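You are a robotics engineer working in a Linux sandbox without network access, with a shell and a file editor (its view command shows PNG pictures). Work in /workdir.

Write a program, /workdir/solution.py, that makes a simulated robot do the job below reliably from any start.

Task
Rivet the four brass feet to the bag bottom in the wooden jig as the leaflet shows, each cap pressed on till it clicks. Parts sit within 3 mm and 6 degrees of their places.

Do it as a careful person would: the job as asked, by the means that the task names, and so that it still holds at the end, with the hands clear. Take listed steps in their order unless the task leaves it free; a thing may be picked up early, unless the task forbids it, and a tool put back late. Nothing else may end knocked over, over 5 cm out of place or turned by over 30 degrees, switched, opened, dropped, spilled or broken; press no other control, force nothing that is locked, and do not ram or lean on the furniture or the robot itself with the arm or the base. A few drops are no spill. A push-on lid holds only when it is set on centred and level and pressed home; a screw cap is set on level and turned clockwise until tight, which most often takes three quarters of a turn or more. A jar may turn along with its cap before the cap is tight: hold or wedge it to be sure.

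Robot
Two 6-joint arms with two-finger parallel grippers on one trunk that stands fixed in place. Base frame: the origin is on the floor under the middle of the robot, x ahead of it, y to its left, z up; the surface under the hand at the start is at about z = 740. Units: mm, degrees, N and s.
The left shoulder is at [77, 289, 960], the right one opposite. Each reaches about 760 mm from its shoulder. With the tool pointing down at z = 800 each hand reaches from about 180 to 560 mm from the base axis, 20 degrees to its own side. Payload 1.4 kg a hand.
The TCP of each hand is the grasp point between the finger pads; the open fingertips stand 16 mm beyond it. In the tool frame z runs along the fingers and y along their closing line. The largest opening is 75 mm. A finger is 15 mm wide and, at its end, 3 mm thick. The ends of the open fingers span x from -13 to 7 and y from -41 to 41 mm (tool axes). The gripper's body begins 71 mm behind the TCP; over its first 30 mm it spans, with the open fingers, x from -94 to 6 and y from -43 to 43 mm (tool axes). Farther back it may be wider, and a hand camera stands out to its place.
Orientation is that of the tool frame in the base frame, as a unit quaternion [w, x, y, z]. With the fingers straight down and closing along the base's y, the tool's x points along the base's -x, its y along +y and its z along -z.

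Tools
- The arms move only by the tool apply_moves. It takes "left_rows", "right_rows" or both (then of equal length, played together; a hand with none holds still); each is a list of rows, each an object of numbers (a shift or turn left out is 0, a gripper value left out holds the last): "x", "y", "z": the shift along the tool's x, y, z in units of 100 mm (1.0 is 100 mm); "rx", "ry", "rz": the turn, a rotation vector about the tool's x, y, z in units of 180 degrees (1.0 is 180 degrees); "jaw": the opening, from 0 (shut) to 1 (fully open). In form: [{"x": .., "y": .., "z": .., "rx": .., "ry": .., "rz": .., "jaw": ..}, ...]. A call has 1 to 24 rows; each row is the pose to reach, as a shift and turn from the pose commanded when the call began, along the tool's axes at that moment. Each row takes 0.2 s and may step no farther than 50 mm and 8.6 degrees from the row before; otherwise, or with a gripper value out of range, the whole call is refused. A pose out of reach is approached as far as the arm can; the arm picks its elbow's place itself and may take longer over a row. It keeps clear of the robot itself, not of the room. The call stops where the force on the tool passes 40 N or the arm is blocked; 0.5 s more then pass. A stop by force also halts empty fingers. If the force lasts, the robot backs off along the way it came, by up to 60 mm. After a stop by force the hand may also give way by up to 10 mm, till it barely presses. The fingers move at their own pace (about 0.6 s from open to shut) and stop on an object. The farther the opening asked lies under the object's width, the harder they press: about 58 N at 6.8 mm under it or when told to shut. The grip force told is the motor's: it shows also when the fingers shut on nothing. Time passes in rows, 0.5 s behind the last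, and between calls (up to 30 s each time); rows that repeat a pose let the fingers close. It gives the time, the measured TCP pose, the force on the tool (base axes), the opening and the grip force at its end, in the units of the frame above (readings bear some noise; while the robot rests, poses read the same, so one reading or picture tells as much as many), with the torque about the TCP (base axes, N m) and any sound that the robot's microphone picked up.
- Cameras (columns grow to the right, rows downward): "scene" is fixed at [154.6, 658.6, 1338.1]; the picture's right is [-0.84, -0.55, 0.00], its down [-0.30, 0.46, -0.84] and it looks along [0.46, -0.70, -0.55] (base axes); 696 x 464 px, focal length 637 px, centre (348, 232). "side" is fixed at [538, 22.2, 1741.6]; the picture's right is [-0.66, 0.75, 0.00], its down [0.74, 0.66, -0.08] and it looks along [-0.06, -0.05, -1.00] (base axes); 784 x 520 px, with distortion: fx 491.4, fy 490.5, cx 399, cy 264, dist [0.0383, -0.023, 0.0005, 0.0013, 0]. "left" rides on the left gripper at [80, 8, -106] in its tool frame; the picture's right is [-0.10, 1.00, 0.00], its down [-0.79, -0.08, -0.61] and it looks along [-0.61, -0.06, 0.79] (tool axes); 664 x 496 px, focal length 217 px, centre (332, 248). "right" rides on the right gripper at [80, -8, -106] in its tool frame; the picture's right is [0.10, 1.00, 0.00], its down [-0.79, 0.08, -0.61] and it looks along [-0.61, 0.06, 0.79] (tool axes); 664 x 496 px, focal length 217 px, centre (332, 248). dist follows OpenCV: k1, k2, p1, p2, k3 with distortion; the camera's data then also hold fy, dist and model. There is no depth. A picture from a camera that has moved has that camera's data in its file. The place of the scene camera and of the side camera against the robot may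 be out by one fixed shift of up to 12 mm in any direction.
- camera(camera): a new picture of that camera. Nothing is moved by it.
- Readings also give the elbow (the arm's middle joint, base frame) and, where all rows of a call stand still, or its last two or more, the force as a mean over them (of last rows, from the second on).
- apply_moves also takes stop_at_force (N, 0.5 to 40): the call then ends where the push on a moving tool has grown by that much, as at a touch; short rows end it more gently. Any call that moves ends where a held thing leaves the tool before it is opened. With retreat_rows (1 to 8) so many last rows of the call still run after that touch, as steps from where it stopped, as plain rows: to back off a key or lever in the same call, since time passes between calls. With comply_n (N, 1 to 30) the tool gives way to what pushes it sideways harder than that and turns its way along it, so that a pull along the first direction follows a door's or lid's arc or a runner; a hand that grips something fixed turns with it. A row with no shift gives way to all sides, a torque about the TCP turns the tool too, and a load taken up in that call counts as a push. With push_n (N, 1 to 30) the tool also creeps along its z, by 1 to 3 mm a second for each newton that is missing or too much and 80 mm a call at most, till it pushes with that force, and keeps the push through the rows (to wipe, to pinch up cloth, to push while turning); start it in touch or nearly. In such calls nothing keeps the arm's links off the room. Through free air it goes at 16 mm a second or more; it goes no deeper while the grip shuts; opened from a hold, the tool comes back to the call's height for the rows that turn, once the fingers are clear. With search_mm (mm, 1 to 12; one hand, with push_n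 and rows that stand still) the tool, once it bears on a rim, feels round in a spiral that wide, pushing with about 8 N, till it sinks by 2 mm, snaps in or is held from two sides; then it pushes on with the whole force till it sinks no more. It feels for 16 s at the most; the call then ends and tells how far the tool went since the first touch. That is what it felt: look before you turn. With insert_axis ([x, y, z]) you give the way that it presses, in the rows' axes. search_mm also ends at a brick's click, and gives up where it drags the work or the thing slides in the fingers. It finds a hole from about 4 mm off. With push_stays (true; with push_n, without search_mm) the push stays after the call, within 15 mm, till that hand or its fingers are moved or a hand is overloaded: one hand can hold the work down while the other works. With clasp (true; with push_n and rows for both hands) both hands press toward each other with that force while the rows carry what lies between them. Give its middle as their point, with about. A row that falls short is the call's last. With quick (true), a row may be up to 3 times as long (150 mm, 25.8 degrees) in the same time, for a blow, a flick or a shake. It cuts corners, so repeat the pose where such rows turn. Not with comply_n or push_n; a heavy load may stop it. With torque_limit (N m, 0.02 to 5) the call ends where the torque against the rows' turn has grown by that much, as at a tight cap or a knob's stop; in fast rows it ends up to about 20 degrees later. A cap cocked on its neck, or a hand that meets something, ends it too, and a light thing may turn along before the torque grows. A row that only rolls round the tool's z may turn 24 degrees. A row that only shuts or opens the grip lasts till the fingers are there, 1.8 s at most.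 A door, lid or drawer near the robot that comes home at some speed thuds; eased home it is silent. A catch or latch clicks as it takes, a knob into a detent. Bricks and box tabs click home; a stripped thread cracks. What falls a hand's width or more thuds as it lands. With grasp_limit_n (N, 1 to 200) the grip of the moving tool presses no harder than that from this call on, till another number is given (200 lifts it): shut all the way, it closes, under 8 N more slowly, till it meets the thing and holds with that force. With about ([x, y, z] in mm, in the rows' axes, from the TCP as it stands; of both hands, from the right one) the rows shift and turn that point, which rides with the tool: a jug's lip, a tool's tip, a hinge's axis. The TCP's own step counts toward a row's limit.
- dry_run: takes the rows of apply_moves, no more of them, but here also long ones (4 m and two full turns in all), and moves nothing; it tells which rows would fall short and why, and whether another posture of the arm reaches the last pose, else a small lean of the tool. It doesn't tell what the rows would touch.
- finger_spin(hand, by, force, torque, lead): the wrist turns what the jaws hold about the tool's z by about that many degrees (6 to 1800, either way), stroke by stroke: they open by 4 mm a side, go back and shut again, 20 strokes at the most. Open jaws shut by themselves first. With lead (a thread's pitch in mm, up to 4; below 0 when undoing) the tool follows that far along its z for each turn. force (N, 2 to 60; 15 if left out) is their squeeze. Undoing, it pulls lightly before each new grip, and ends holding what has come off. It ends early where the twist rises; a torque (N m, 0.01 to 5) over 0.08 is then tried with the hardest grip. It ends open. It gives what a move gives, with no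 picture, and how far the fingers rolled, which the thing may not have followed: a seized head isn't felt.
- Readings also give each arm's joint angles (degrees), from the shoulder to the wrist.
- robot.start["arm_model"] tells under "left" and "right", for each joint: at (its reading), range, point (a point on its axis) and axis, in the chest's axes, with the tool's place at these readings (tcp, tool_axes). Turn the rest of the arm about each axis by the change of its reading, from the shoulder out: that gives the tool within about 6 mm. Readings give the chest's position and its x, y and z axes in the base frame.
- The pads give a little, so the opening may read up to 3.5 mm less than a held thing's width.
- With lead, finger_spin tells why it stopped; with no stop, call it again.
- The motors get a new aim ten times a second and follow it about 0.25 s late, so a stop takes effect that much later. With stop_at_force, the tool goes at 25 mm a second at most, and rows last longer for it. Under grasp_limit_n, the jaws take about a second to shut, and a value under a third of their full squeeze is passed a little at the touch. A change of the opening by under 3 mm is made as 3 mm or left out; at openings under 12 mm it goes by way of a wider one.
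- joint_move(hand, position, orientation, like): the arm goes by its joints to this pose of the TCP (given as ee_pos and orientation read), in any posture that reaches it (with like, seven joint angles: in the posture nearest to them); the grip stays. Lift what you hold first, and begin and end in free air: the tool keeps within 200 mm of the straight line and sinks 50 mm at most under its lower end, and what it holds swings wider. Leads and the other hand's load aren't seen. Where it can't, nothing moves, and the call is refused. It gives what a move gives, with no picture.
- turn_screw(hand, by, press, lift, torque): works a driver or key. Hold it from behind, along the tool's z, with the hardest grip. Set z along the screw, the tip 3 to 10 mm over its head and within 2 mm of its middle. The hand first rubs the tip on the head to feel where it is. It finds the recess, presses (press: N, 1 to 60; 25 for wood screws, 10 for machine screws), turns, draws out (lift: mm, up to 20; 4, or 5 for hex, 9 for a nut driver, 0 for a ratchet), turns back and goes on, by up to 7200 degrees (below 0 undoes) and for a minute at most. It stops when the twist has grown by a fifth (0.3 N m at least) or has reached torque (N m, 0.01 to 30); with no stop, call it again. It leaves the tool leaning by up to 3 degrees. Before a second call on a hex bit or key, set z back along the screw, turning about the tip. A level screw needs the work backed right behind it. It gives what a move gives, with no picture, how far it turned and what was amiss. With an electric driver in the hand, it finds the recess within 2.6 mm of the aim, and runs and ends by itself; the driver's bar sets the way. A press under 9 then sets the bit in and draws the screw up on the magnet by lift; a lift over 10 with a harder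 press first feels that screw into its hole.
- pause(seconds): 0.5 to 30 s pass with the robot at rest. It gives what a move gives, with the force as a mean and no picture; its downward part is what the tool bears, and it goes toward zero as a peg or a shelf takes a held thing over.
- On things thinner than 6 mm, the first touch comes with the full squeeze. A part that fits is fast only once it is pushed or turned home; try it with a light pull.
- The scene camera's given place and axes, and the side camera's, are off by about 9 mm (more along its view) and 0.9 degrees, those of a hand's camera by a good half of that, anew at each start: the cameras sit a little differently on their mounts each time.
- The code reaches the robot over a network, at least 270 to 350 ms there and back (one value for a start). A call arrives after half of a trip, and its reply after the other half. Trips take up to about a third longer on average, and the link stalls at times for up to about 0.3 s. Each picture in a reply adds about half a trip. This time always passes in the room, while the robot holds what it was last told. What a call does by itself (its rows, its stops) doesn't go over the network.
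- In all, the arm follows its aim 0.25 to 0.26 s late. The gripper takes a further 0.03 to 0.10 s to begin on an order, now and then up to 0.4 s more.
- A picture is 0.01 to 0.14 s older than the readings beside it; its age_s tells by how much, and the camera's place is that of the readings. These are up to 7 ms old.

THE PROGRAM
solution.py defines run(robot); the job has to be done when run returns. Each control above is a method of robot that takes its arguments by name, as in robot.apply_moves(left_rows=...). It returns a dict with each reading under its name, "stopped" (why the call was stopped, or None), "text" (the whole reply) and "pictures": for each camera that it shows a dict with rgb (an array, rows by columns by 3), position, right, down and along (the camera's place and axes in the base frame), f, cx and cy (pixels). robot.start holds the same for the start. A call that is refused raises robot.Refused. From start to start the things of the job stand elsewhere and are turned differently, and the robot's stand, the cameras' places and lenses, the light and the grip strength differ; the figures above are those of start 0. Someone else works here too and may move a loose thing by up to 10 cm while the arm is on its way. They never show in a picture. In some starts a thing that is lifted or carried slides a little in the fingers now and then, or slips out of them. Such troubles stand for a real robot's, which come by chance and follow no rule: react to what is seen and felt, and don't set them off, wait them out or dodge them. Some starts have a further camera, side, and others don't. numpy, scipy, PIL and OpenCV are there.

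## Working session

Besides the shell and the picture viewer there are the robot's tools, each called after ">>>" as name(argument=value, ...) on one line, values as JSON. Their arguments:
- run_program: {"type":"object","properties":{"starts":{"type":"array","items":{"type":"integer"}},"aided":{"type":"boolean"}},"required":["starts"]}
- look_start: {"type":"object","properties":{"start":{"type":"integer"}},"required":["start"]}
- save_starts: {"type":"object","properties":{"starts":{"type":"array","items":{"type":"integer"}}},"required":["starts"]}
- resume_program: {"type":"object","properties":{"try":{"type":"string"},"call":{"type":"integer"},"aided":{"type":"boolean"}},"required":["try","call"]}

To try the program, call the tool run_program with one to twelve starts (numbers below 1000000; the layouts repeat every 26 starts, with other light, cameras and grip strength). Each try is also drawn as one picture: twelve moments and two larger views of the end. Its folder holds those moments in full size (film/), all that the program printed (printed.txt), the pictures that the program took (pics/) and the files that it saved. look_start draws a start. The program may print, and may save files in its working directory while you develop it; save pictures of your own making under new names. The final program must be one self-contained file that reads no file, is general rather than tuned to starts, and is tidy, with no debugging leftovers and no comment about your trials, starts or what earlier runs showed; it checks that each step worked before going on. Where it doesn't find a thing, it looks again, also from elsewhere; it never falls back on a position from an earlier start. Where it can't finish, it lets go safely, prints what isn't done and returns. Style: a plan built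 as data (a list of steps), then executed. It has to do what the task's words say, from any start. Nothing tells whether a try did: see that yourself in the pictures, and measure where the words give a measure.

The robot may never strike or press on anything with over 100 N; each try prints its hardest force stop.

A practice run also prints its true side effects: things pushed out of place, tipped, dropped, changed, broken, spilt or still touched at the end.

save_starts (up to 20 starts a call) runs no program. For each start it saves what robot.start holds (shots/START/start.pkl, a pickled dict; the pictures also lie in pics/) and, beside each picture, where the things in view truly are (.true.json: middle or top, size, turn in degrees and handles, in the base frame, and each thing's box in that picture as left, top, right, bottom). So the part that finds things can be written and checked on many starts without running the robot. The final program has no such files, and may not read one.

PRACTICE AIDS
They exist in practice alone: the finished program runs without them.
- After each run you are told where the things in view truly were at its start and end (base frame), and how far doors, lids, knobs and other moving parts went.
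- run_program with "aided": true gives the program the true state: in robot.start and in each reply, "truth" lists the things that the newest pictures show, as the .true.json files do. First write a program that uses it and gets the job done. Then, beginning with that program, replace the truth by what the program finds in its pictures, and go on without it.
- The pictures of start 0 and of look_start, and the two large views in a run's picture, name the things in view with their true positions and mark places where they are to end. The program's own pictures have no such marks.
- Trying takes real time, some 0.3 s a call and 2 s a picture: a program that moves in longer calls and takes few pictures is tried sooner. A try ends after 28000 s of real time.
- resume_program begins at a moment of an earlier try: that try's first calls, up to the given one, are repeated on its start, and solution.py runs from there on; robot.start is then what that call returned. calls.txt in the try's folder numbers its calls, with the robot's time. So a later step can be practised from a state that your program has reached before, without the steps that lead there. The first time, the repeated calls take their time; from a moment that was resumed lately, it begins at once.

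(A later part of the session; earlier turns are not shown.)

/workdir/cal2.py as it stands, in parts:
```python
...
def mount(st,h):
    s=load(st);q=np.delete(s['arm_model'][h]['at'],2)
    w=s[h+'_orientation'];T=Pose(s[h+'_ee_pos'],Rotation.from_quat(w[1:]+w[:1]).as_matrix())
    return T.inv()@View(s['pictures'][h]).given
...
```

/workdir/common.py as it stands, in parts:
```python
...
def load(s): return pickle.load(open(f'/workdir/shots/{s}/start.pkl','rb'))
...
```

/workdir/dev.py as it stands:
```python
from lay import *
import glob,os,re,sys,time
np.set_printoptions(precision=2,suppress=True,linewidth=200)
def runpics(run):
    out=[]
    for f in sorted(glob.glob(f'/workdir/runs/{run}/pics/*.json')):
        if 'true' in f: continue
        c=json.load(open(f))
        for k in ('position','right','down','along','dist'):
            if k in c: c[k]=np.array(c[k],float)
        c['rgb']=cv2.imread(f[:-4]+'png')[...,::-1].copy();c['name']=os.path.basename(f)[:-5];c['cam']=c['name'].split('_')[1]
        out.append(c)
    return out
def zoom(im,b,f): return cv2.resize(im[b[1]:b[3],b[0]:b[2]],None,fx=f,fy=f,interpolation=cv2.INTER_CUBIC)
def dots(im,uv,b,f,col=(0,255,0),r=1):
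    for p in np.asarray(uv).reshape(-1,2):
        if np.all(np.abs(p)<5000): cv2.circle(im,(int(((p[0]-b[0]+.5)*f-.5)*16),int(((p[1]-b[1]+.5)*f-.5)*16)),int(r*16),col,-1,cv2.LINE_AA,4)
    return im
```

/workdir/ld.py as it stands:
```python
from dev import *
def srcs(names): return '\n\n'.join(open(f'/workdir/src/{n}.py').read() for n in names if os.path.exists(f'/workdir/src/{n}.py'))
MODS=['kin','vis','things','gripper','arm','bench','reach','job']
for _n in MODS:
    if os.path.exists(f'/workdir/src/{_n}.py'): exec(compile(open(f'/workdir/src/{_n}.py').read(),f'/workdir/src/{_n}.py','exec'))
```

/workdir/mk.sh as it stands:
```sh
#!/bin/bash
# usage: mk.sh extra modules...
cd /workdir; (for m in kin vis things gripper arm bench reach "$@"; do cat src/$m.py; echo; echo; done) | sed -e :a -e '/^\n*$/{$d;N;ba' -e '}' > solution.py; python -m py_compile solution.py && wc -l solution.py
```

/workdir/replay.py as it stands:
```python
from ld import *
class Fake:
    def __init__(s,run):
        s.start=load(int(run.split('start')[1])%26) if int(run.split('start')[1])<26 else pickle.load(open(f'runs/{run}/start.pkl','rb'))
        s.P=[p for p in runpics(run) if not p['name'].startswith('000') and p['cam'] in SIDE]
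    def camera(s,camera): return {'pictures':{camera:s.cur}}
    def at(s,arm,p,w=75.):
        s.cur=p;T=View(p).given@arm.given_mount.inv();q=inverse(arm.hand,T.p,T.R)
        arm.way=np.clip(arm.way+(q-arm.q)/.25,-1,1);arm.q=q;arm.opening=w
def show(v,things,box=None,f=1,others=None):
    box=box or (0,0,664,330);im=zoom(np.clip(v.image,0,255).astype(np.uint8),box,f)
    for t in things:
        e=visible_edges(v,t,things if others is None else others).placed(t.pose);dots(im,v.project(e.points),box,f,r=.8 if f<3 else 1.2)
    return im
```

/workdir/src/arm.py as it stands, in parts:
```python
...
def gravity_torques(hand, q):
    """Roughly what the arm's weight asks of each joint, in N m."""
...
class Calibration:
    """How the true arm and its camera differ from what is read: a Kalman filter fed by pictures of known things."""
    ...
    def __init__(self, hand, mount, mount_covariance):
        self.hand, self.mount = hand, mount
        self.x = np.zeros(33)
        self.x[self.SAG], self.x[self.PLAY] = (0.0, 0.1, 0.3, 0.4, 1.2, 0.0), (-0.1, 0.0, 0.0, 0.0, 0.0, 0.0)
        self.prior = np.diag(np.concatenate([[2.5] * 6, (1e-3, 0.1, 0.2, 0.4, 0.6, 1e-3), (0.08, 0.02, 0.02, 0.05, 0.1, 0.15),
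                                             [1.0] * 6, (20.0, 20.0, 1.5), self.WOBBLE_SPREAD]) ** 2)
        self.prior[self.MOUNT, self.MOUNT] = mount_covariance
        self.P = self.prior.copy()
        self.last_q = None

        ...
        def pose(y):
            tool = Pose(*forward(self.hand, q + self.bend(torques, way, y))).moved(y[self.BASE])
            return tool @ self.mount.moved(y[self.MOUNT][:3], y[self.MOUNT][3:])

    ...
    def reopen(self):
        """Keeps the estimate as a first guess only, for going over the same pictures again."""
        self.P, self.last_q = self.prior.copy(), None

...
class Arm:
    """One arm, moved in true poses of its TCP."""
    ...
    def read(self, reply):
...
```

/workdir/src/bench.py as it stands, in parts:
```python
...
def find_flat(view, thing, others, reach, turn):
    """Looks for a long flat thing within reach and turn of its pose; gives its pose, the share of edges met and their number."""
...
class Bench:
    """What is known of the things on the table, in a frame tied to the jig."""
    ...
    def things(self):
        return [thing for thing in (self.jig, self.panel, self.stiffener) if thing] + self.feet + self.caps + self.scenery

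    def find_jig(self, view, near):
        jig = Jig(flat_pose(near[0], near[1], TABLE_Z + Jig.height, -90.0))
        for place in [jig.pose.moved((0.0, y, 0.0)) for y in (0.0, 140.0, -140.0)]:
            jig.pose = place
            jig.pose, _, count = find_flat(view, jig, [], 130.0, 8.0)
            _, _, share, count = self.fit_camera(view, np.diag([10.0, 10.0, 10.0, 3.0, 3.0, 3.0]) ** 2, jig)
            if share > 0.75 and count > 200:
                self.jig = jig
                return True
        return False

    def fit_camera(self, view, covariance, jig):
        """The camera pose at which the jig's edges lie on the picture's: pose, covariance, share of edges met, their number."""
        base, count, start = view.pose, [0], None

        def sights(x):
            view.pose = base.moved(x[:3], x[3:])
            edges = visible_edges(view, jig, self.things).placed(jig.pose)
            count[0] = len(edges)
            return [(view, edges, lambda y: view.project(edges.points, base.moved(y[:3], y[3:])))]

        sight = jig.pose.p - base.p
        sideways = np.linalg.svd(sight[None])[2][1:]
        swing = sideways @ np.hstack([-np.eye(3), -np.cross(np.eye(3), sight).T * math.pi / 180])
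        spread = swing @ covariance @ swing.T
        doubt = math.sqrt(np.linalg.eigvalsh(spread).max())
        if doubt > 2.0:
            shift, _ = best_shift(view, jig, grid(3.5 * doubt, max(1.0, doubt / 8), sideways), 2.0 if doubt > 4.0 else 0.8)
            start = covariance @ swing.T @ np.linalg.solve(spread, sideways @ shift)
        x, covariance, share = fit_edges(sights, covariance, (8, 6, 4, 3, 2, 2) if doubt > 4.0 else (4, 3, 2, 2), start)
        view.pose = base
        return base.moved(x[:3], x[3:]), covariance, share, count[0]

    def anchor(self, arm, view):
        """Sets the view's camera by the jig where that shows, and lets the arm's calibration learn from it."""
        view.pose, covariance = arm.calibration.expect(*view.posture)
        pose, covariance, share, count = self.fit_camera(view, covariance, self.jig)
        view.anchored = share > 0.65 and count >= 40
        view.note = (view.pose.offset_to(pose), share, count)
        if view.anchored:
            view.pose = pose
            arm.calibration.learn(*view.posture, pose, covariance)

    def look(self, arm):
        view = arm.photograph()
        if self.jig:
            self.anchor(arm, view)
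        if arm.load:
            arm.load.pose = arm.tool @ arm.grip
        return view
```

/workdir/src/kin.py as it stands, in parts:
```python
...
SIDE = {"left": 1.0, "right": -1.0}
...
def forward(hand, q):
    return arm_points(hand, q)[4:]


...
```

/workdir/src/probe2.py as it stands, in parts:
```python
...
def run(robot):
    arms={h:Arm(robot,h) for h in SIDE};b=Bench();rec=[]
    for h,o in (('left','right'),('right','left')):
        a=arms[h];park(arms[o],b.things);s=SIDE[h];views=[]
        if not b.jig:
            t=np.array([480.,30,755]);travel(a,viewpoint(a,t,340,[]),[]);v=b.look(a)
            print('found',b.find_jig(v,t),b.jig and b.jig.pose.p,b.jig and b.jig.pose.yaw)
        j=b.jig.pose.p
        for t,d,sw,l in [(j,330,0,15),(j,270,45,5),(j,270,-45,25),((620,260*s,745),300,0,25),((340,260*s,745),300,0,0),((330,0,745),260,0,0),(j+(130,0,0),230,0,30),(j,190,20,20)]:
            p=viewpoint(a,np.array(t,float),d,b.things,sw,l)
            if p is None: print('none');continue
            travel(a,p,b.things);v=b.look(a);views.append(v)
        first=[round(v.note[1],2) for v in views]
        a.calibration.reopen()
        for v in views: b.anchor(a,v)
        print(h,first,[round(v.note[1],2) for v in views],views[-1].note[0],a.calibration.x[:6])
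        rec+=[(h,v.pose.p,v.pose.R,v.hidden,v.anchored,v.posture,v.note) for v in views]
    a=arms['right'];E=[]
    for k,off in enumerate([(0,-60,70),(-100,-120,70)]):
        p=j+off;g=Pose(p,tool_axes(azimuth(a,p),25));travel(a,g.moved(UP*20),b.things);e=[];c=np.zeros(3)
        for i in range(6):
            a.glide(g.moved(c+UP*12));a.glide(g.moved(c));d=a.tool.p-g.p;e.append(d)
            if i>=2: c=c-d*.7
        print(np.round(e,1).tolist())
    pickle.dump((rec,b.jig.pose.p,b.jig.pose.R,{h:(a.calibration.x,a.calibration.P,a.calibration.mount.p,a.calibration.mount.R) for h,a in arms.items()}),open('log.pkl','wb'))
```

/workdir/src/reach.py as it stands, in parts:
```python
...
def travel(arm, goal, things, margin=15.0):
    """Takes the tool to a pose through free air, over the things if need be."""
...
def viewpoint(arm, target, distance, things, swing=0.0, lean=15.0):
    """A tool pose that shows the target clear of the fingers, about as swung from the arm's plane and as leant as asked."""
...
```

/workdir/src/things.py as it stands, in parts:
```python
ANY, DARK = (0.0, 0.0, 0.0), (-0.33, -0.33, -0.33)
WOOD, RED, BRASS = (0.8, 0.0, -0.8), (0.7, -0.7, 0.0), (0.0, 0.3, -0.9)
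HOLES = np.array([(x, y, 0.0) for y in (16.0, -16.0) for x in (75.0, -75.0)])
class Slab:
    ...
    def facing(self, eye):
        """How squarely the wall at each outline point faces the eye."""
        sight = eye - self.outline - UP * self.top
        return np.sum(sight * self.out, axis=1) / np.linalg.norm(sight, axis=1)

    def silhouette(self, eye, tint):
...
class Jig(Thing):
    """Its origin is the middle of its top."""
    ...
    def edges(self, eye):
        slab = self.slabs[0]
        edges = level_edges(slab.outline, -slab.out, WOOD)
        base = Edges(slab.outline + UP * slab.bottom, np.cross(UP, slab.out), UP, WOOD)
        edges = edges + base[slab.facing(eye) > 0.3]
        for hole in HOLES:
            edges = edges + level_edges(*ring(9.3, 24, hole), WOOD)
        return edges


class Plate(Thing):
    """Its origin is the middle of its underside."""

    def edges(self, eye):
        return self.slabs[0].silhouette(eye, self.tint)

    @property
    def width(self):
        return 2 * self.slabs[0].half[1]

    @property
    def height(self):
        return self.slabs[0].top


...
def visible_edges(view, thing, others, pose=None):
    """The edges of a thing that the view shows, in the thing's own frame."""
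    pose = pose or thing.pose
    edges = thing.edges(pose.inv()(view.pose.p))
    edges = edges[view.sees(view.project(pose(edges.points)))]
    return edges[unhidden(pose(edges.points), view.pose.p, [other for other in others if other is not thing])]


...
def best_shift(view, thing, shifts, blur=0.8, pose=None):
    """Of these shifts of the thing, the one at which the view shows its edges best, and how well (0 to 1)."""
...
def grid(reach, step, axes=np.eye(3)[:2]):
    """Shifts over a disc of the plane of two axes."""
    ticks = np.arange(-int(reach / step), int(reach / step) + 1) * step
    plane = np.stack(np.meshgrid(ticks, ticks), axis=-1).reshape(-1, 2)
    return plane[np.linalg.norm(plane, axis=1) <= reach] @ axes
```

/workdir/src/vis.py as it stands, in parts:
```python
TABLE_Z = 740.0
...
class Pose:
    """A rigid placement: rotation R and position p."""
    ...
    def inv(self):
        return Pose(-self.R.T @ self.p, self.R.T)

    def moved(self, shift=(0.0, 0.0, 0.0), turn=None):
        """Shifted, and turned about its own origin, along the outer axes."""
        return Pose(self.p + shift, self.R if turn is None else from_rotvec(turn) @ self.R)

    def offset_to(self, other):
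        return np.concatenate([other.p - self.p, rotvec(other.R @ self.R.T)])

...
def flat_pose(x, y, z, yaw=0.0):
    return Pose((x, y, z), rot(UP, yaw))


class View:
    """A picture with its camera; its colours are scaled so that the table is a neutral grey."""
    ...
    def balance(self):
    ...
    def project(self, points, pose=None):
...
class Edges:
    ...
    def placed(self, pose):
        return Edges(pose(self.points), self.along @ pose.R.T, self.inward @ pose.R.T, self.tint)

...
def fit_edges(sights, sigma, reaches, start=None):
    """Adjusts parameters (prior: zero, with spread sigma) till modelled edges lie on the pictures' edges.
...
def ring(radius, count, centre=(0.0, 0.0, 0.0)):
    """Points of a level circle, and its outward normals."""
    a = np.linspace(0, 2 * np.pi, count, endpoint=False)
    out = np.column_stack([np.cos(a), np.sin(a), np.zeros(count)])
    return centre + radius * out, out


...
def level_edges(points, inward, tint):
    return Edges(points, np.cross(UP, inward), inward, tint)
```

View /workdir/v/a.png

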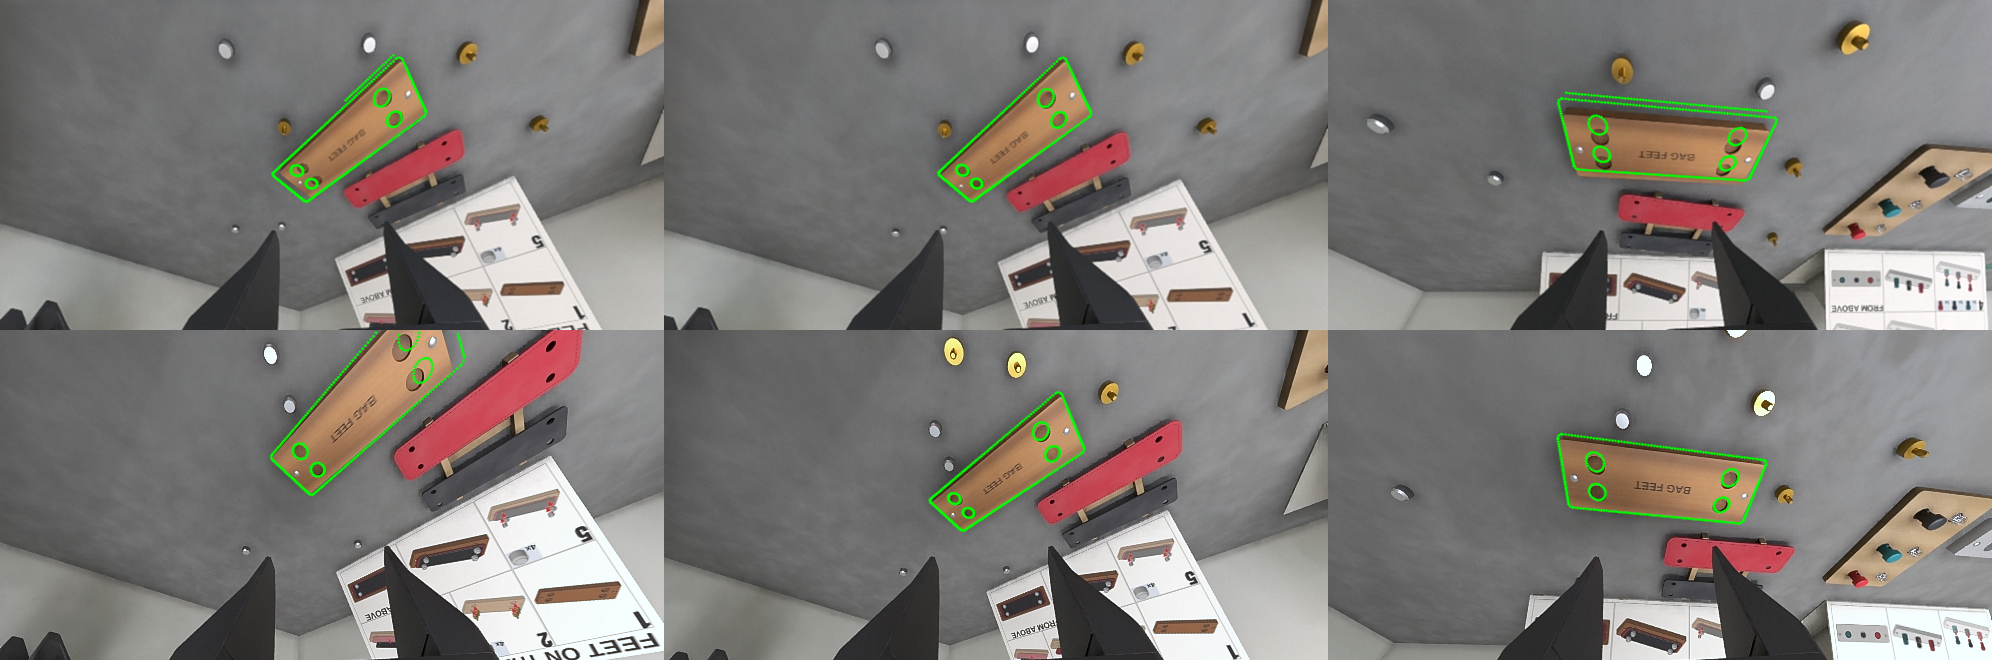

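```bash
cd /workdir && python - <<'EOF'
s=open('src/things.py').read()
s=s.replace('''ANY, DARK = (0.0, 0.0, 0.0), (-0.33, -0.33, -0.33)
WOOD, RED, BRASS = (0.8, 0.0, -0.8), (0.7, -0.7, 0.0), (0.0, 0.3, -0.9)''','''ANY, DARK, BRIGHT = (0.0, 0.0, 0.0), (-0.33, -0.33, -0.33), (0.33, 0.33, 0.33)
WOOD, RED, BRASS = (0.55, 0.0, -1.0), (0.5, -0.9, 0.0), (0.0, 0.4, -0.9)''')
a=s.index("        edges = level_edges(slab.outline, -slab.out, WOOD)");b=s.index("class Plate")
s=s[:a]+'''        facing = slab.facing(eye)
        edges = slab.silhouette(eye, WOOD) + level_edges(slab.outline, -slab.out, BRIGHT)[facing > 0.3]
        for hole in HOLES:
            edges = edges + level_edges(*ring(9.3, 24, hole), BRIGHT)
        return edges


'''+s[b:]
open('src/things.py','w').write(s)
s=open('src/bench.py').read()
a=s.index("    def find_jig");b=s.index("    def anchor")
s=s[:a]+'''    def find_jig(self, view, near):
        """Places the jig where this view has it, which fixes the frame."""
        jig = Jig(flat_pose(near[0], near[1], TABLE_Z + Jig.height, -90.0))
        fits = []
        for place in [jig.pose.moved((0.0, y, 0.0)) for y in (0.0, 150.0, -150.0)]:
            jig.pose = place
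            jig.pose = find_flat(view, jig, [], 130.0, 8.0)[0]
            fits.append((*self.fit_camera(view, np.diag([10.0, 10.0, 10.0, 3.0, 3.0, 3.0]) ** 2, jig)[2:], jig.pose))
        share, _, jig.pose = max(fits, key=lambda fit: fit[0] * min(fit[1], 200))
        self.jig = jig if share > 0.8 else None

    def fit_camera(self, view, covariance, jig):
        """The camera pose at which the jig's edges lie on the picture's: pose, covariance, share of edges met, their number."""
        base, count = view.pose, [0]

        def sights(x):
            view.pose = base.moved(x[:3], x[3:])
            edges = visible_edges(view, jig, self.things).placed(jig.pose)
            count[0] = len(edges)
            return [(view, edges, lambda y: view.project(edges.points, base.moved(y[:3], y[3:])))]

        sight = jig.pose.p - base.p
        axes = np.linalg.svd(sight[None])[2]
        seeming_shift = axes @ np.hstack([-np.eye(3), -np.cross(np.eye(3), sight).T * math.pi / 180])
        spread = seeming_shift @ covariance @ seeming_shift.T
        doubt = math.sqrt(np.linalg.eigvalsh(spread).max())
        fits = [(*fit_edges(sights, covariance, (4, 3, 2, 2)), count[0])]
        for depth in (0.0, 1.2, -1.2, 2.4, -2.4):
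            if fits[-1][2] > 0.9 or doubt < 1.5 or (depth and spread[0, 0] < 9.0):
                break
            view.pose, along = base, depth * math.sqrt(spread[0, 0]) * axes[0]
            shift, _ = best_shift(view, jig, along + grid(3.5 * doubt, max(1.0, doubt / 8), axes[1:]), 2.0 if doubt > 4.0 else 0.8)
            start = covariance @ seeming_shift.T @ np.linalg.solve(spread, axes @ shift)
            fits.append((*fit_edges(sights, covariance, (8, 6, 6, 4, 3, 2, 2), start), count[0]))
        view.pose = base
        x, *rest = max(fits, key=lambda fit: fit[2])
        return (base.moved(x[:3], x[3:]), *rest)

'''+s[b:]
s=s.replace("share > 0.65 and count >= 40","share > 0.8 and count >= 40")
open('src/bench.py','w').write(s)
EOF
cat > t2.py <<'EOF'
from replay import *
ims=[]
for run in sys.argv[1:]:
    r=Fake(run);b=Bench();t0=time.time()
    for h in SIDE:
        a=Arm(r,h);V=[]
        for p in [p for p in r.P if p['cam']==h]:
            r.at(a,p);v=b.look(a)
            if not b.jig: b.find_jig(v,(480,30));print(b.jig.pose.p,b.jig.pose.yaw);b.anchor(a,v)
            V.append(v)
        f=[round(v.note[1],2) for v in V];a.calibration.reopen()
        for v in V: b.anchor(a,v)
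        print(run,h,f,[round(v.note[1],2) for v in V],a.calibration.x[:6],round(time.time()-t0,1))
        print('  innov',np.array([v.note[0][:3] for v in V[-4:]]).round(1).tolist())
EOF
python t2.py 006_start0 006_start9
```

```text
[487.58  35.49 755.  ] -87.50183689255562
006_start0 left [0.96, 0.97, 0.96, 0.98, 0.99, 1.0, 0.99, 0.91, 0.97] [0.98, 0.98, 0.96, 0.98, 0.99, 1.0, 0.99, 0.92, 0.96] [-2.74  0.27 -0.73  0.48  0.91 -2.88] 1.3
  innov [[0.0, 0.2, 0.0], [-1.5, -0.1, -0.3], [1.2, 1.1, 1.7], [0.3, 0.5, -0.0]]
006_start0 right [0.97, 0.96, 0.99, 0.99, 0.97, 0.98, 0.93, 0.97] [0.97, 0.97, 0.98, 0.99, 0.97, 0.98, 0.95, 0.96] [ 2.72  0.81 -1.02  0.53  0.2  -3.97] 1.8
  innov [[0.0, -0.3, 0.7], [0.2, 0.0, -0.2], [0.7, -0.9, 1.7], [-0.5, -0.3, 0.3]]
[439.09  80.78 755.  ] -86.16848396108283
006_start9 left [0.97, 0.93, 0.96, 0.93, 0.97, 0.97, 0.95, 0.94, 0.93] [0.99, 0.94, 0.96, 0.93, 0.99, 0.97, 0.95, 0.94, 0.93] [-3.37 -1.27  0.65 -0.38  0.62 -1.92] 1.3
  innov [[0.1, 0.9, 0.2], [-1.1, -1.0, -0.2], [0.8, 0.4, 0.3], [-1.3, 0.5, 0.1]]
006_start9 right [0.97, 0.96, 0.9, 0.0, 0.93, 0.92, 0.87, 0.94] [0.97, 0.97, 0.91, 0.0, 0.95, 0.93, 0.87, 0.94] [ 3.24  2.31 -2.32  2.83 -1.76 -1.85] 2.0
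  innov [[0.6, 0.9, 1.5], [0.8, -1.0, 0.8], [0.6, 0.1, 3.0], [-1.0, -0.7, 0.3]]
```

```bash
cd /workdir && sed -i 's/(20.0, 20.0, 1.5)/(30.0, 30.0, 1.5)/' src/arm.py && python - <<'EOF'
s=open('src/probe2.py').read()
s=s.replace("print('found',b.find_jig(v,t),b.jig and b.jig.pose.p,b.jig and b.jig.pose.yaw)","b.find_jig(v,t);b.anchor(a,v)")
a=s.index("        first=[");
s=s[:a]+'''        a.calibration.reopen()
        for v in views: b.anchor(a,v)
        T={tuple(t['centre']) for t in truths(robot.start['truth']) if t['name'] in('brass bag foot','rivet cap')}
        rng=np.random.default_rng(1);n=0
        ts=[np.array(t)+a.calibration.x[24:27] for t in T if t[1]*s>-60]+[j+(rng.uniform(-20,100),rng.uniform(-80,80),0) for k in range(5)]
        for t in ts:
            p=viewpoint(a,t,rng.uniform(175,200),b.things,rng.uniform(-50,50),rng.uniform(0,35))
            if p is None: continue
            travel(a,p,b.things);v=b.look(a);views.append(v)
        print(h,sum(v.anchored for v in views),len(views))
        rec+=[(h,v.pose.p,v.pose.R,v.hidden,v.anchored,v.posture,v.note) for v in views]
    pickle.dump((rec,b.jig.pose.p,b.jig.pose.R,{h:(a.calibration.x,a.calibration.P,a.calibration.mount.p,a.calibration.mount.R) for h,a in arms.items()}),open('log.pkl','wb'))
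def truths(t):
    if isinstance(t,dict):
        if 'name' in t: return [t]
        t=list(t.values())
    return [x for u in t for x in truths(u)] if isinstance(t,list) else []
'''
open('src/probe2.py','w').write(s)
EOF
./mk.sh probe2
```

```text
965 solution.py
```

>>> run_program(starts=[1,2,4,9,12,13,14,17], aided=true)

```text
start 1: the program ran to its end; ended at 141 s after 74 calls; force stops 0; side effects: none; picture: runs/007_start1/film.png
truly, at the start (base frame, mm): red bottom panel middle [556.0, 90.0, 755.0], turned -93.0 degrees; bottom stiffener middle [643.0, 85.0, 756.0], turned -93.0 degrees; brass bag foot middle [423.0, 233.0, 754.0], turned 148.0 degrees; brass bag foot middle [566.0, 265.0, 754.0], turned -127.0 degrees; brass bag foot middle [363.0, 104.0, 754.0], turned 34.0 degrees; brass bag foot middle [716.0, 328.0, 754.0], turned 86.0 degrees; rivet cap middle [529.0, -39.0, 746.0], turned 157.0 degrees; rivet cap middle [499.0, -91.0, 746.0], turned 73.0 degrees; rivet cap middle [543.0, -184.0, 746.0], turned -57.0 degrees; rivet cap middle [358.0, -218.0, 746.0], turned -31.0 degrees; panel rest middle [601.0, 87.0, 747.0], turned -93.0 degrees; black cord lock plunger middle [460.0, 437.0, 763.0], turned -90.0 degrees; teal cord lock plunger middle [520.0, 437.0, 763.0], turned -90.0 degrees; cord lock spring middle [460.0, 493.0, 755.0], turned -90.0 degrees; spring block middle [520.0, 465.0, 746.0], turned -90.0 degrees; red cord lock plunger middle [580.0, 437.0, 763.0], turned -90.0 degrees
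truly, at the end (base frame, mm): red bottom panel middle [556.0, 90.0, 755.0], turned -93.0 degrees; bottom stiffener middle [643.0, 85.0, 756.0], turned -93.0 degrees; brass bag foot middle [423.0, 233.0, 754.0], turned 148.0 degrees; brass bag foot middle [566.0, 265.0, 754.0], turned -127.0 degrees; brass bag foot middle [363.0, 104.0, 754.0], turned 34.0 degrees; brass bag foot middle [716.0, 328.0, 754.0], turned 86.0 degrees; rivet cap middle [529.0, -39.0, 746.0], turned 157.0 degrees; rivet cap middle [499.0, -91.0, 746.0], turned 73.0 degrees; rivet cap middle [543.0, -184.0, 746.0], turned -57.0 degrees; rivet cap middle [358.0, -218.0, 746.0], turned -31.0 degrees; panel rest middle [601.0, 87.0, 747.0], turned -93.0 degrees; black cord lock plunger middle [460.0, 437.0, 763.0], turned -90.0 degrees; cord lock spring middle [460.0, 493.0, 755.0], turned -90.0 degrees; teal cord lock plunger middle [520.0, 437.0, 763.0], turned -90.0 degrees; leaflet middle [802.0, 12.0, 873.0], turned -88.0 degrees; spring block middle [520.0, 465.0, 746.0], turned -90.0 degrees
left 16 18
right 16 17

start 2: the program ran to its end; ended at 134 s after 74 calls; force stops 0; side effects: none; picture: runs/007_start2/film.png
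truly, at the start (base frame, mm): red bottom panel middle [609.0, 17.0, 755.0], turned -92.0 degrees; bottom stiffener middle [696.0, 14.0, 756.0], turned -92.0 degrees; brass bag foot middle [402.0, -76.0, 754.0], turned 122.0 degrees; brass bag foot middle [369.0, 122.0, 754.0], turned 137.0 degrees; brass bag foot middle [447.0, 9.0, 754.0], turned 71.0 degrees; brass bag foot middle [577.0, 270.0, 754.0], turned 140.0 degrees; rivet cap middle [462.0, 105.0, 746.0], turned -53.0 degrees; rivet cap middle [512.0, -211.0, 746.0], turned 174.0 degrees; rivet cap middle [422.0, 96.0, 746.0], turned -48.0 degrees; rivet cap middle [609.0, -171.0, 746.0], turned 117.0 degrees; black cord lock plunger middle [510.0, 337.0, 763.0], turned -90.0 degrees; cord lock spring middle [510.0, 393.0, 755.0], turned -90.0 degrees; teal cord lock plunger middle [570.0, 337.0, 763.0], turned -90.0 degrees; spring block middle [570.0, 365.0, 746.0], turned -90.0 degrees; cord lock spring middle [570.0, 393.0, 755.0], turned -90.0 degrees; panel rest middle [654.0, 15.0, 747.0], turned -92.0 degrees
truly, at the end (base frame, mm): red bottom panel middle [609.0, 17.0, 755.0], turned -92.0 degrees; bottom stiffener middle [696.0, 14.0, 756.0], turned -92.0 degrees; brass bag foot middle [402.0, -76.0, 754.0], turned 122.0 degrees; brass bag foot middle [369.0, 122.0, 754.0], turned 137.0 degrees; brass bag foot middle [447.0, 9.0, 754.0], turned 71.0 degrees; brass bag foot middle [577.0, 270.0, 754.0], turned 140.0 degrees; rivet cap middle [462.0, 105.0, 746.0], turned -53.0 degrees; rivet cap middle [512.0, -211.0, 746.0], turned 174.0 degrees; rivet cap middle [422.0, 96.0, 746.0], turned -48.0 degrees; rivet cap middle [609.0, -171.0, 746.0], turned 117.0 degrees; panel rest middle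 [654.0, 15.0, 747.0], turned -92.0 degrees; cord lock spring middle [510.0, 393.0, 755.0], turned -90.0 degrees; black cord lock plunger middle [510.0, 337.0, 763.0], turned -90.0 degrees; leaflet middle [851.0, -16.0, 873.0], turned -88.0 degrees; cord lock spring middle [570.0, 393.0, 755.0], turned -90.0 degrees; teal cord lock plunger middle [570.0, 337.0, 763.0], turned -90.0 degrees
left 17 18
right 16 17

start 4: the program ran to its end; ended at 145 s after 75 calls; force stops 0; side effects: none; picture: runs/007_start4/film.png
truly, at the start (base frame, mm): red bottom panel middle [554.0, 69.0, 755.0], turned -89.0 degrees; bottom stiffener middle [641.0, 71.0, 756.0], turned -89.0 degrees; brass bag foot middle [473.0, 235.0, 754.0], turned 170.0 degrees; brass bag foot middle [516.0, 353.0, 754.0], turned 114.0 degrees; brass bag foot middle [459.0, 282.0, 754.0], turned 96.0 degrees; brass bag foot middle [578.0, 252.0, 754.0], turned 105.0 degrees; rivet cap middle [605.0, -72.0, 746.0], turned -73.0 degrees; rivet cap middle [377.0, 43.0, 746.0], turned -159.0 degrees; rivet cap middle [378.0, -46.0, 746.0], turned -171.0 degrees; rivet cap middle [574.0, -119.0, 746.0], turned 102.0 degrees; black cord lock plunger middle [460.0, 437.0, 763.0], turned -90.0 degrees; cord lock spring middle [460.0, 493.0, 755.0], turned -90.0 degrees; teal cord lock plunger middle [520.0, 437.0, 763.0], turned -90.0 degrees; cord lock spring middle [520.0, 493.0, 755.0], turned -90.0 degrees; spring block middle [520.0, 465.0, 746.0], turned -90.0 degrees; red cord lock plunger middle [580.0, 437.0, 763.0], turned -90.0 degrees
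truly, at the end (base frame, mm): red bottom panel middle [554.0, 69.0, 755.0], turned -89.0 degrees; bottom stiffener middle [641.0, 71.0, 756.0], turned -89.0 degrees; brass bag foot middle [473.0, 235.0, 754.0], turned 170.0 degrees; brass bag foot middle [516.0, 353.0, 754.0], turned 114.0 degrees; brass bag foot middle [459.0, 282.0, 754.0], turned 96.0 degrees; brass bag foot middle [578.0, 252.0, 754.0], turned 105.0 degrees; rivet cap middle [605.0, -72.0, 746.0], turned -73.0 degrees; rivet cap middle [377.0, 43.0, 746.0], turned -159.0 degrees; rivet cap middle [378.0, -46.0, 746.0], turned -171.0 degrees; rivet cap middle [574.0, -119.0, 746.0], turned 102.0 degrees; panel rest middle [599.0, 70.0, 747.0], turned -89.0 degrees; black cord lock plunger middle [460.0, 437.0, 763.0], turned -90.0 degrees; cord lock spring middle [460.0, 493.0, 755.0], turned -90.0 degrees; teal cord lock plunger middle [520.0, 437.0, 763.0], turned -90.0 degrees; cord lock spring middle [520.0, 493.0, 755.0], turned -90.0 degrees; spring block middle [520.0, 465.0, 746.0], turned -90.0 degrees
left 18 19
right 15 17

start 9: the program ran to its end; ended at 139 s after 76 calls; force stops 0; side effects: none; picture: runs/007_start9/film.png
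truly, at the start (base frame, mm): red bottom panel middle [559.0, 197.0, 755.0], turned -90.0 degrees; bottom stiffener middle [646.0, 197.0, 756.0], turned -90.0 degrees; brass bag foot middle [327.0, 119.0, 754.0], turned 102.0 degrees; brass bag foot middle [391.0, 345.0, 754.0], turned -28.0 degrees; brass bag foot middle [455.0, 233.0, 754.0], turned 103.0 degrees; brass bag foot middle [372.0, 163.0, 754.0], turned 18.0 degrees; rivet cap middle [506.0, -228.0, 746.0], turned -96.0 degrees; rivet cap middle [402.0, 33.0, 746.0], turned -77.0 degrees; rivet cap middle [655.0, -44.0, 746.0], turned 158.0 degrees; rivet cap middle [361.0, 51.0, 746.0], turned -139.0 degrees; black cord lock plunger middle [460.0, 437.0, 763.0], turned -90.0 degrees; panel rest middle [604.0, 197.0, 747.0], turned -90.0 degrees; teal cord lock plunger middle [520.0, 437.0, 763.0], turned -90.0 degrees; cord lock spring middle [460.0, 493.0, 755.0], turned -90.0 degrees
truly, at the end (base frame, mm): red bottom panel middle [559.0, 197.0, 755.0], turned -90.0 degrees; bottom stiffener middle [646.0, 197.0, 756.0], turned -90.0 degrees; brass bag foot middle [327.0, 119.0, 754.0], turned 102.0 degrees; brass bag foot middle [391.0, 345.0, 754.0], turned -28.0 degrees; brass bag foot middle [455.0, 233.0, 754.0], turned 103.0 degrees; brass bag foot middle [372.0, 163.0, 754.0], turned 18.0 degrees; rivet cap middle [506.0, -228.0, 746.0], turned -96.0 degrees; rivet cap middle [402.0, 33.0, 746.0], turned -77.0 degrees; rivet cap middle [655.0, -44.0, 746.0], turned 158.0 degrees; rivet cap middle [361.0, 51.0, 746.0], turned -139.0 degrees; black cord lock plunger middle [460.0, 437.0, 763.0], turned -90.0 degrees; cord lock spring middle [460.0, 493.0, 755.0], turned -90.0 degrees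; panel rest middle [604.0, 197.0, 747.0], turned -90.0 degrees; teal cord lock plunger middle [520.0, 437.0, 763.0], turned -90.0 degrees; cord lock spring middle [520.0, 493.0, 755.0], turned -90.0 degrees; spring block middle [520.0, 465.0, 746.0], turned -90.0 degrees
left 19 19
right 15 17

start 12: the program ran to its end; ended at 135 s after 72 calls; force stops 0; side effects: none; picture: runs/007_start12/film.png
truly, at the start (base frame, mm): red bottom panel middle [606.0, -120.0, 755.0], turned -96.0 degrees; bottom stiffener middle [692.0, -128.0, 756.0], turned -96.0 degrees; brass bag foot middle [575.0, -273.0, 754.0], turned 49.0 degrees; brass bag foot middle [579.0, 176.0, 754.0], turned -79.0 degrees; brass bag foot middle [689.0, 74.0, 754.0], turned -19.0 degrees; brass bag foot middle [432.0, 15.0, 754.0], turned 29.0 degrees; rivet cap middle [399.0, -101.0, 746.0], turned -18.0 degrees; rivet cap middle [421.0, -394.0, 746.0], turned 86.0 degrees; rivet cap middle [401.0, -171.0, 746.0], turned 73.0 degrees; rivet cap middle [351.0, -332.0, 746.0], turned 91.0 degrees; cord lock spring middle [510.0, 293.0, 755.0], turned -90.0 degrees; black cord lock plunger middle [510.0, 237.0, 763.0], turned -90.0 degrees; cord lock spring middle [570.0, 293.0, 755.0], turned -90.0 degrees; spring block middle [570.0, 265.0, 746.0], turned -90.0 degrees; teal cord lock plunger middle [570.0, 237.0, 763.0], turned -90.0 degrees; cord lock spring middle [630.0, 293.0, 755.0], turned -90.0 degrees
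truly, at the end (base frame, mm): red bottom panel middle [606.0, -120.0, 755.0], turned -96.0 degrees; bottom stiffener middle [692.0, -128.0, 756.0], turned -96.0 degrees; brass bag foot middle [575.0, -273.0, 754.0], turned 49.0 degrees; brass bag foot middle [579.0, 176.0, 754.0], turned -79.0 degrees; brass bag foot middle [689.0, 74.0, 754.0], turned -19.0 degrees; brass bag foot middle [432.0, 15.0, 754.0], turned 29.0 degrees; rivet cap middle [399.0, -101.0, 746.0], turned -18.0 degrees; rivet cap middle [421.0, -394.0, 746.0], turned 86.0 degrees; rivet cap middle [401.0, -171.0, 746.0], turned 73.0 degrees; rivet cap middle [351.0, -332.0, 746.0], turned 91.0 degrees; panel rest middle [651.0, -124.0, 747.0], turned -96.0 degrees; cord lock spring middle [510.0, 293.0, 755.0], turned -90.0 degrees; leaflet middle [865.0, -91.0, 873.0], turned -87.0 degrees; black cord lock plunger middle [510.0, 237.0, 763.0], turned -90.0 degrees; cord lock spring middle [570.0, 293.0, 755.0], turned -90.0 degrees; spring block middle [570.0, 265.0, 746.0], turned -90.0 degrees
left 15 15
right 18 19

start 13: the program ran to its end; ended at 147 s after 76 calls; force stops 0; side effects: none; picture: runs/007_start13/film.png
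truly, at the start (base frame, mm): red bottom panel middle [553.0, -132.0, 755.0], turned -92.0 degrees; bottom stiffener middle [639.0, -135.0, 756.0], turned -92.0 degrees; brass bag foot middle [380.0, -52.0, 754.0], turned 69.0 degrees; brass bag foot middle [491.0, 99.0, 754.0], turned -55.0 degrees; brass bag foot middle [500.0, 179.0, 754.0], turned 21.0 degrees; brass bag foot middle [431.0, 72.0, 754.0], turned -128.0 degrees; rivet cap middle [268.0, -41.0, 746.0], turned -16.0 degrees; rivet cap middle [365.0, -190.0, 746.0], turned 51.0 degrees; rivet cap middle [622.0, -260.0, 746.0], turned 162.0 degrees; rivet cap middle [313.0, -121.0, 746.0], turned -116.0 degrees; cord lock spring middle [460.0, 343.0, 755.0], turned -90.0 degrees; black cord lock plunger middle [460.0, 287.0, 763.0], turned -90.0 degrees; cord lock spring middle [520.0, 343.0, 755.0], turned -90.0 degrees; teal cord lock plunger middle [520.0, 287.0, 763.0], turned -90.0 degrees; spring block middle [520.0, 315.0, 746.0], turned -90.0 degrees; panel rest middle [597.0, -133.0, 747.0], turned -92.0 degrees
truly, at the end (base frame, mm): red bottom panel middle [553.0, -132.0, 755.0], turned -92.0 degrees; bottom stiffener middle [639.0, -135.0, 756.0], turned -92.0 degrees; brass bag foot middle [380.0, -52.0, 754.0], turned 69.0 degrees; brass bag foot middle [491.0, 99.0, 754.0], turned -55.0 degrees; brass bag foot middle [500.0, 179.0, 754.0], turned 21.0 degrees; brass bag foot middle [431.0, 72.0, 754.0], turned -128.0 degrees; rivet cap middle [268.0, -41.0, 746.0], turned -16.0 degrees; rivet cap middle [365.0, -190.0, 746.0], turned 51.0 degrees; rivet cap middle [622.0, -260.0, 746.0], turned 162.0 degrees; rivet cap middle [313.0, -121.0, 746.0], turned -116.0 degrees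; panel rest middle [597.0, -133.0, 747.0], turned -92.0 degrees; cord lock spring middle [460.0, 343.0, 755.0], turned -90.0 degrees; black cord lock plunger middle [460.0, 287.0, 763.0], turned -90.0 degrees; leaflet middle [799.0, -117.0, 873.0], turned -89.0 degrees; cord lock spring middle [520.0, 343.0, 755.0], turned -90.0 degrees; teal cord lock plunger middle [520.0, 287.0, 763.0], turned -90.0 degrees
left 18 18
right 17 18

start 14: the program ran to its end; ended at 138 s after 76 calls; force stops 0; side effects: none; picture: runs/007_start14/film.png
truly, at the start (base frame, mm): red bottom panel middle [618.0, -2.0, 755.0], turned -93.0 degrees; bottom stiffener middle [705.0, -7.0, 756.0], turned -93.0 degrees; brass bag foot middle [422.0, 46.0, 754.0], turned 69.0 degrees; brass bag foot middle [338.0, 19.0, 754.0], turned 164.0 degrees; brass bag foot middle [434.0, -9.0, 754.0], turned 118.0 degrees; brass bag foot middle [394.0, 170.0, 754.0], turned 134.0 degrees; rivet cap middle [556.0, -155.0, 746.0], turned -70.0 degrees; rivet cap middle [742.0, -208.0, 746.0], turned -155.0 degrees; rivet cap middle [527.0, -211.0, 746.0], turned 168.0 degrees; rivet cap middle [422.0, -319.0, 746.0], turned -33.0 degrees; cord lock spring middle [510.0, 393.0, 755.0], turned -90.0 degrees; black cord lock plunger middle [510.0, 337.0, 763.0], turned -90.0 degrees; cord lock spring middle [570.0, 393.0, 755.0], turned -90.0 degrees; teal cord lock plunger middle [570.0, 337.0, 763.0], turned -90.0 degrees; spring block middle [570.0, 365.0, 746.0], turned -90.0 degrees; cord lock spring middle [630.0, 393.0, 755.0], turned -90.0 degrees
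truly, at the end (base frame, mm): red bottom panel middle [618.0, -2.0, 755.0], turned -93.0 degrees; bottom stiffener middle [705.0, -7.0, 756.0], turned -93.0 degrees; brass bag foot middle [422.0, 46.0, 754.0], turned 69.0 degrees; brass bag foot middle [338.0, 19.0, 754.0], turned 164.0 degrees; brass bag foot middle [434.0, -9.0, 754.0], turned 118.0 degrees; brass bag foot middle [394.0, 170.0, 754.0], turned 134.0 degrees; rivet cap middle [556.0, -155.0, 746.0], turned -70.0 degrees; rivet cap middle [742.0, -208.0, 746.0], turned -155.0 degrees; rivet cap middle [527.0, -211.0, 746.0], turned 168.0 degrees; rivet cap middle [422.0, -319.0, 746.0], turned -33.0 degrees; panel rest middle [663.0, -5.0, 747.0], turned -93.0 degrees; cord lock spring middle [510.0, 393.0, 755.0], turned -90.0 degrees; black cord lock plunger middle [510.0, 337.0, 763.0], turned -90.0 degrees; leaflet middle [869.0, -20.0, 873.0], turned -90.0 degrees; cord lock spring middle [570.0, 393.0, 755.0], turned -90.0 degrees; teal cord lock plunger middle [570.0, 337.0, 763.0], turned -90.0 degrees
left 17 17
right 18 19

start 17: the program ran to its end; ended at 140 s after 78 calls; force stops 0; side effects: none; picture: runs/007_start17/film.png
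truly, at the start (base frame, mm): red bottom panel middle [610.0, -120.0, 755.0], turned -90.0 degrees; bottom stiffener middle [697.0, -120.0, 756.0], turned -90.0 degrees; brass bag foot middle [454.0, -267.0, 754.0], turned 16.0 degrees; brass bag foot middle [355.0, -22.0, 754.0], turned -141.0 degrees; brass bag foot middle [457.0, 54.0, 754.0], turned 173.0 degrees; brass bag foot middle [351.0, 95.0, 754.0], turned -171.0 degrees; rivet cap middle [388.0, -194.0, 746.0], turned 142.0 degrees; rivet cap middle [597.0, -421.0, 746.0], turned -148.0 degrees; rivet cap middle [719.0, -347.0, 746.0], turned -85.0 degrees; rivet cap middle [534.0, 27.0, 746.0], turned 1.0 degrees; cord lock spring middle [510.0, 293.0, 755.0], turned -90.0 degrees; black cord lock plunger middle [510.0, 237.0, 763.0], turned -90.0 degrees; cord lock spring middle [570.0, 293.0, 755.0], turned -90.0 degrees; spring block middle [570.0, 265.0, 746.0], turned -90.0 degrees; teal cord lock plunger middle [570.0, 237.0, 763.0], turned -90.0 degrees; cord lock spring middle [630.0, 293.0, 755.0], turned -90.0 degrees
truly, at the end (base frame, mm): red bottom panel middle [610.0, -120.0, 755.0], turned -90.0 degrees; bottom stiffener middle [697.0, -120.0, 756.0], turned -90.0 degrees; brass bag foot middle [454.0, -267.0, 754.0], turned 16.0 degrees; brass bag foot middle [355.0, -22.0, 754.0], turned -141.0 degrees; brass bag foot middle [457.0, 54.0, 754.0], turned 173.0 degrees; brass bag foot middle [351.0, 95.0, 754.0], turned -171.0 degrees; rivet cap middle [388.0, -194.0, 746.0], turned 142.0 degrees; rivet cap middle [597.0, -421.0, 746.0], turned -148.0 degrees; rivet cap middle [719.0, -347.0, 746.0], turned -85.0 degrees; rivet cap middle [534.0, 27.0, 746.0], turned 1.0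 degrees; panel rest middle [655.0, -120.0, 747.0], turned -90.0 degrees; cord lock spring middle [510.0, 293.0, 755.0], turned -90.0 degrees; leaflet middle [859.0, -171.0, 873.0], turned -89.0 degrees; black cord lock plunger middle [510.0, 237.0, 763.0], turned -90.0 degrees; cord lock spring middle [570.0, 293.0, 755.0], turned -90.0 degrees; spring block middle [570.0, 265.0, 746.0], turned -90.0 degrees
left 16 17
right 18 20
```

```bash
ls /workdir/runs
```

```text
003_start0
004_start0
004_start11
004_start7
005_start3
005_start7
006_start0
006_start9
007_start1
007_start12
007_start13
007_start14
007_start17
007_start2
007_start4
007_start9
```

```bash
cd /workdir && cat > t3.py <<'EOF'
from replay import *
# free camera fits (weak prior) as observations
D={}
for st in (1,2,4,9,12,13,14,17):
    run=f'007_start{st}';rec,jp,jR,cal=pickle.load(open(f'runs/{run}/log.pkl','rb'));r=Fake(run);b=Bench();b.jig=Jig(Pose(jp,jR))
    for (h,p,R,hid,anch,post,note),pic in zip(rec,r.P[1:]):
        assert pic['cam']==h
        if not anch or note[2]<150: continue
        v=View(pic,Pose(p,R));v.hidden=hid;v.balance()
        pose,C,sh,n=b.fit_camera(v,np.diag([5,5,5,2,2,2.])**2,b.jig)
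        x,P,mp,mR=cal[h]
        if sh>.85: D.setdefault((st,h),[]).append((post,pose.p,pose.R,C,x,mp,mR))
pickle.dump(D,open('t3.pkl','wb'));print({k:len(v) for k,v in D.items()})
EOF
python t3.py; cat > t4.py <<'EOF'
from ld import *
D=pickle.load(open('t3.pkl','rb'))
# linearised problems
PB={}
for (st,h),obs in D.items():
    rows=[]
    for (q,way),p,R,C,x,mp,mR in obs:
        c=Calibration(h,Pose(mp,mR),np.eye(6));x0=x.copy();x0[6:18]=0;x0[27:]=0
        cam,H=c.camera(q,way,x0);d=cam.offset_to(Pose(p,R));tcp=Pose(*forward(h,q+x0[:6])).p+x0[24:27]
        A=np.hstack([np.eye(3),np.cross(np.eye(3),tcp-cam.p).T*np.pi/180])
        rows.append(dict(q=q+x0[:6],way=way,tau=gravity_torques(h,q+x0[:6]),H=H,d=d,C=C,A=A,h=h))
    PB[st,h]=rows
def design(r,terms):
    J=r['H'][:,:6];cols=[J,r['H'][:,18:27]];sig=[[3]*6,[.3]*3+[.25]*3+[30,30,1.5]]
    for kind,j,s in terms:
        f={'sag':r['tau'][j],'way':r['way'][j],'side':np.tanh(r['tau'][j]/.08),'scale':(r['q'][j]-[0,60,70,20,90,0][j])/57}[kind]
        cols.append(J[:,[j]]*f);sig.append([s])
    return np.hstack(cols),np.concatenate(sig)
def evaluate(terms,wob,noise=(.2,.05),cs=.3,mean=None,verbose=False):
    LL=0;X=[];E=[]
    for k,rows in PB.items():
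        M=np.vstack([design(r,terms)[0] for r in rows]);sig=design(rows[0],terms)[1];y=np.concatenate([r['d'] for r in rows])
        m=np.zeros(len(sig))
        if mean is not None: m[15:]=mean
        y=y-M@m
        N=np.zeros((len(y),len(y)))
        for i,r in enumerate(rows): J=r['H'][:,:6];N[6*i:6*i+6,6*i:6*i+6]=r['C']*cs+np.diag([noise[0]]*3+[noise[1]]*3)**2+J@np.diag(wob)**2@J.T
        K=M@np.diag(sig**2)@M.T+N;Ki=np.linalg.inv(K);al=Ki@y;LL+=-.5*(y@al+np.linalg.slogdet(K)[1]);X.append(m+sig**2*(M.T@al))
        for i,r in enumerate(rows): s=slice(6*i,6*i+6);E.append(r['A']@np.linalg.solve(Ki[s,s],al[s]))
    E=np.array(E);X=np.array(X)
    if verbose: print(terms);print('mean',X[:,15:].mean(0),'\nstd ',X[:,15:].std(0),'\nLL',LL,'loo rms',np.sqrt((E**2).mean(0)),'max',np.abs(E).max(0))
    return LL,X
if __name__=='__main__':
    wob=np.array([0.05,0.07,0.07,0.1,0.15,0.2])
    base=[('sag',1,.2),('sag',2,.4),('sag',3,.8),('sag',4,1.5),('way',0,.15)]
    L0=evaluate(base,wob,verbose=True)[0]
    for kind,s in (('way',.15),('side',.3),('scale',.5)):
        for j in range(6):
            if (kind,j)==('way',0) or (kind=='side' and j not in(3,4)): continue
            L,X=evaluate(base+[(kind,j,s)],wob);print(kind,j,round(L-L0,1),X[:,-1].mean().round(2),X[:,-1].std().round(2))
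EOF
python t4.py
```

```text
{(1, 'left'): 13, (1, 'right'): 16, (2, 'left'): 16, (2, 'right'): 15, (4, 'left'): 13, (4, 'right'): 14, (9, 'left'): 15, (9, 'right'): 14, (12, 'left'): 13, (12, 'right'): 16, (13, 'left'): 17, (13, 'right'): 14, (14, 'left'): 17, (14, 'right'): 17, (17, 'left'): 15, (17, 'right'): 14}
[('sag', 1, 0.2), ('sag', 2, 0.4), ('sag', 3, 0.8), ('sag', 4, 1.5), ('way', 0, 0.15)]
mean [ 0.03 -0.01  0.52 -0.39 -0.03] 
std  [0.06 0.25 0.4  0.8  0.04] 
LL -1799.762365806865 loo rms [1.74 1.42 1.73] max [6.52 5.66 6.85]
way 1 -4.8 0.02 0.04
way 2 -9.8 -0.04 0.03
way 3 -7.9 0.03 0.05
way 4 11.2 -0.05 0.09
way 5 -6.5 0.02 0.06
side 3 -3.3 0.01 0.14
side 4 -1.8 0.02 0.16
scale 0 46.4 0.21 0.35
scale 1 -0.4 -0.14 0.22
scale 2 42.7 -0.38 0.3
scale 3 23.6 0.36 0.35
scale 4 -1.5 0.11 0.14
scale 5 -5.1 0.03 0.19
```

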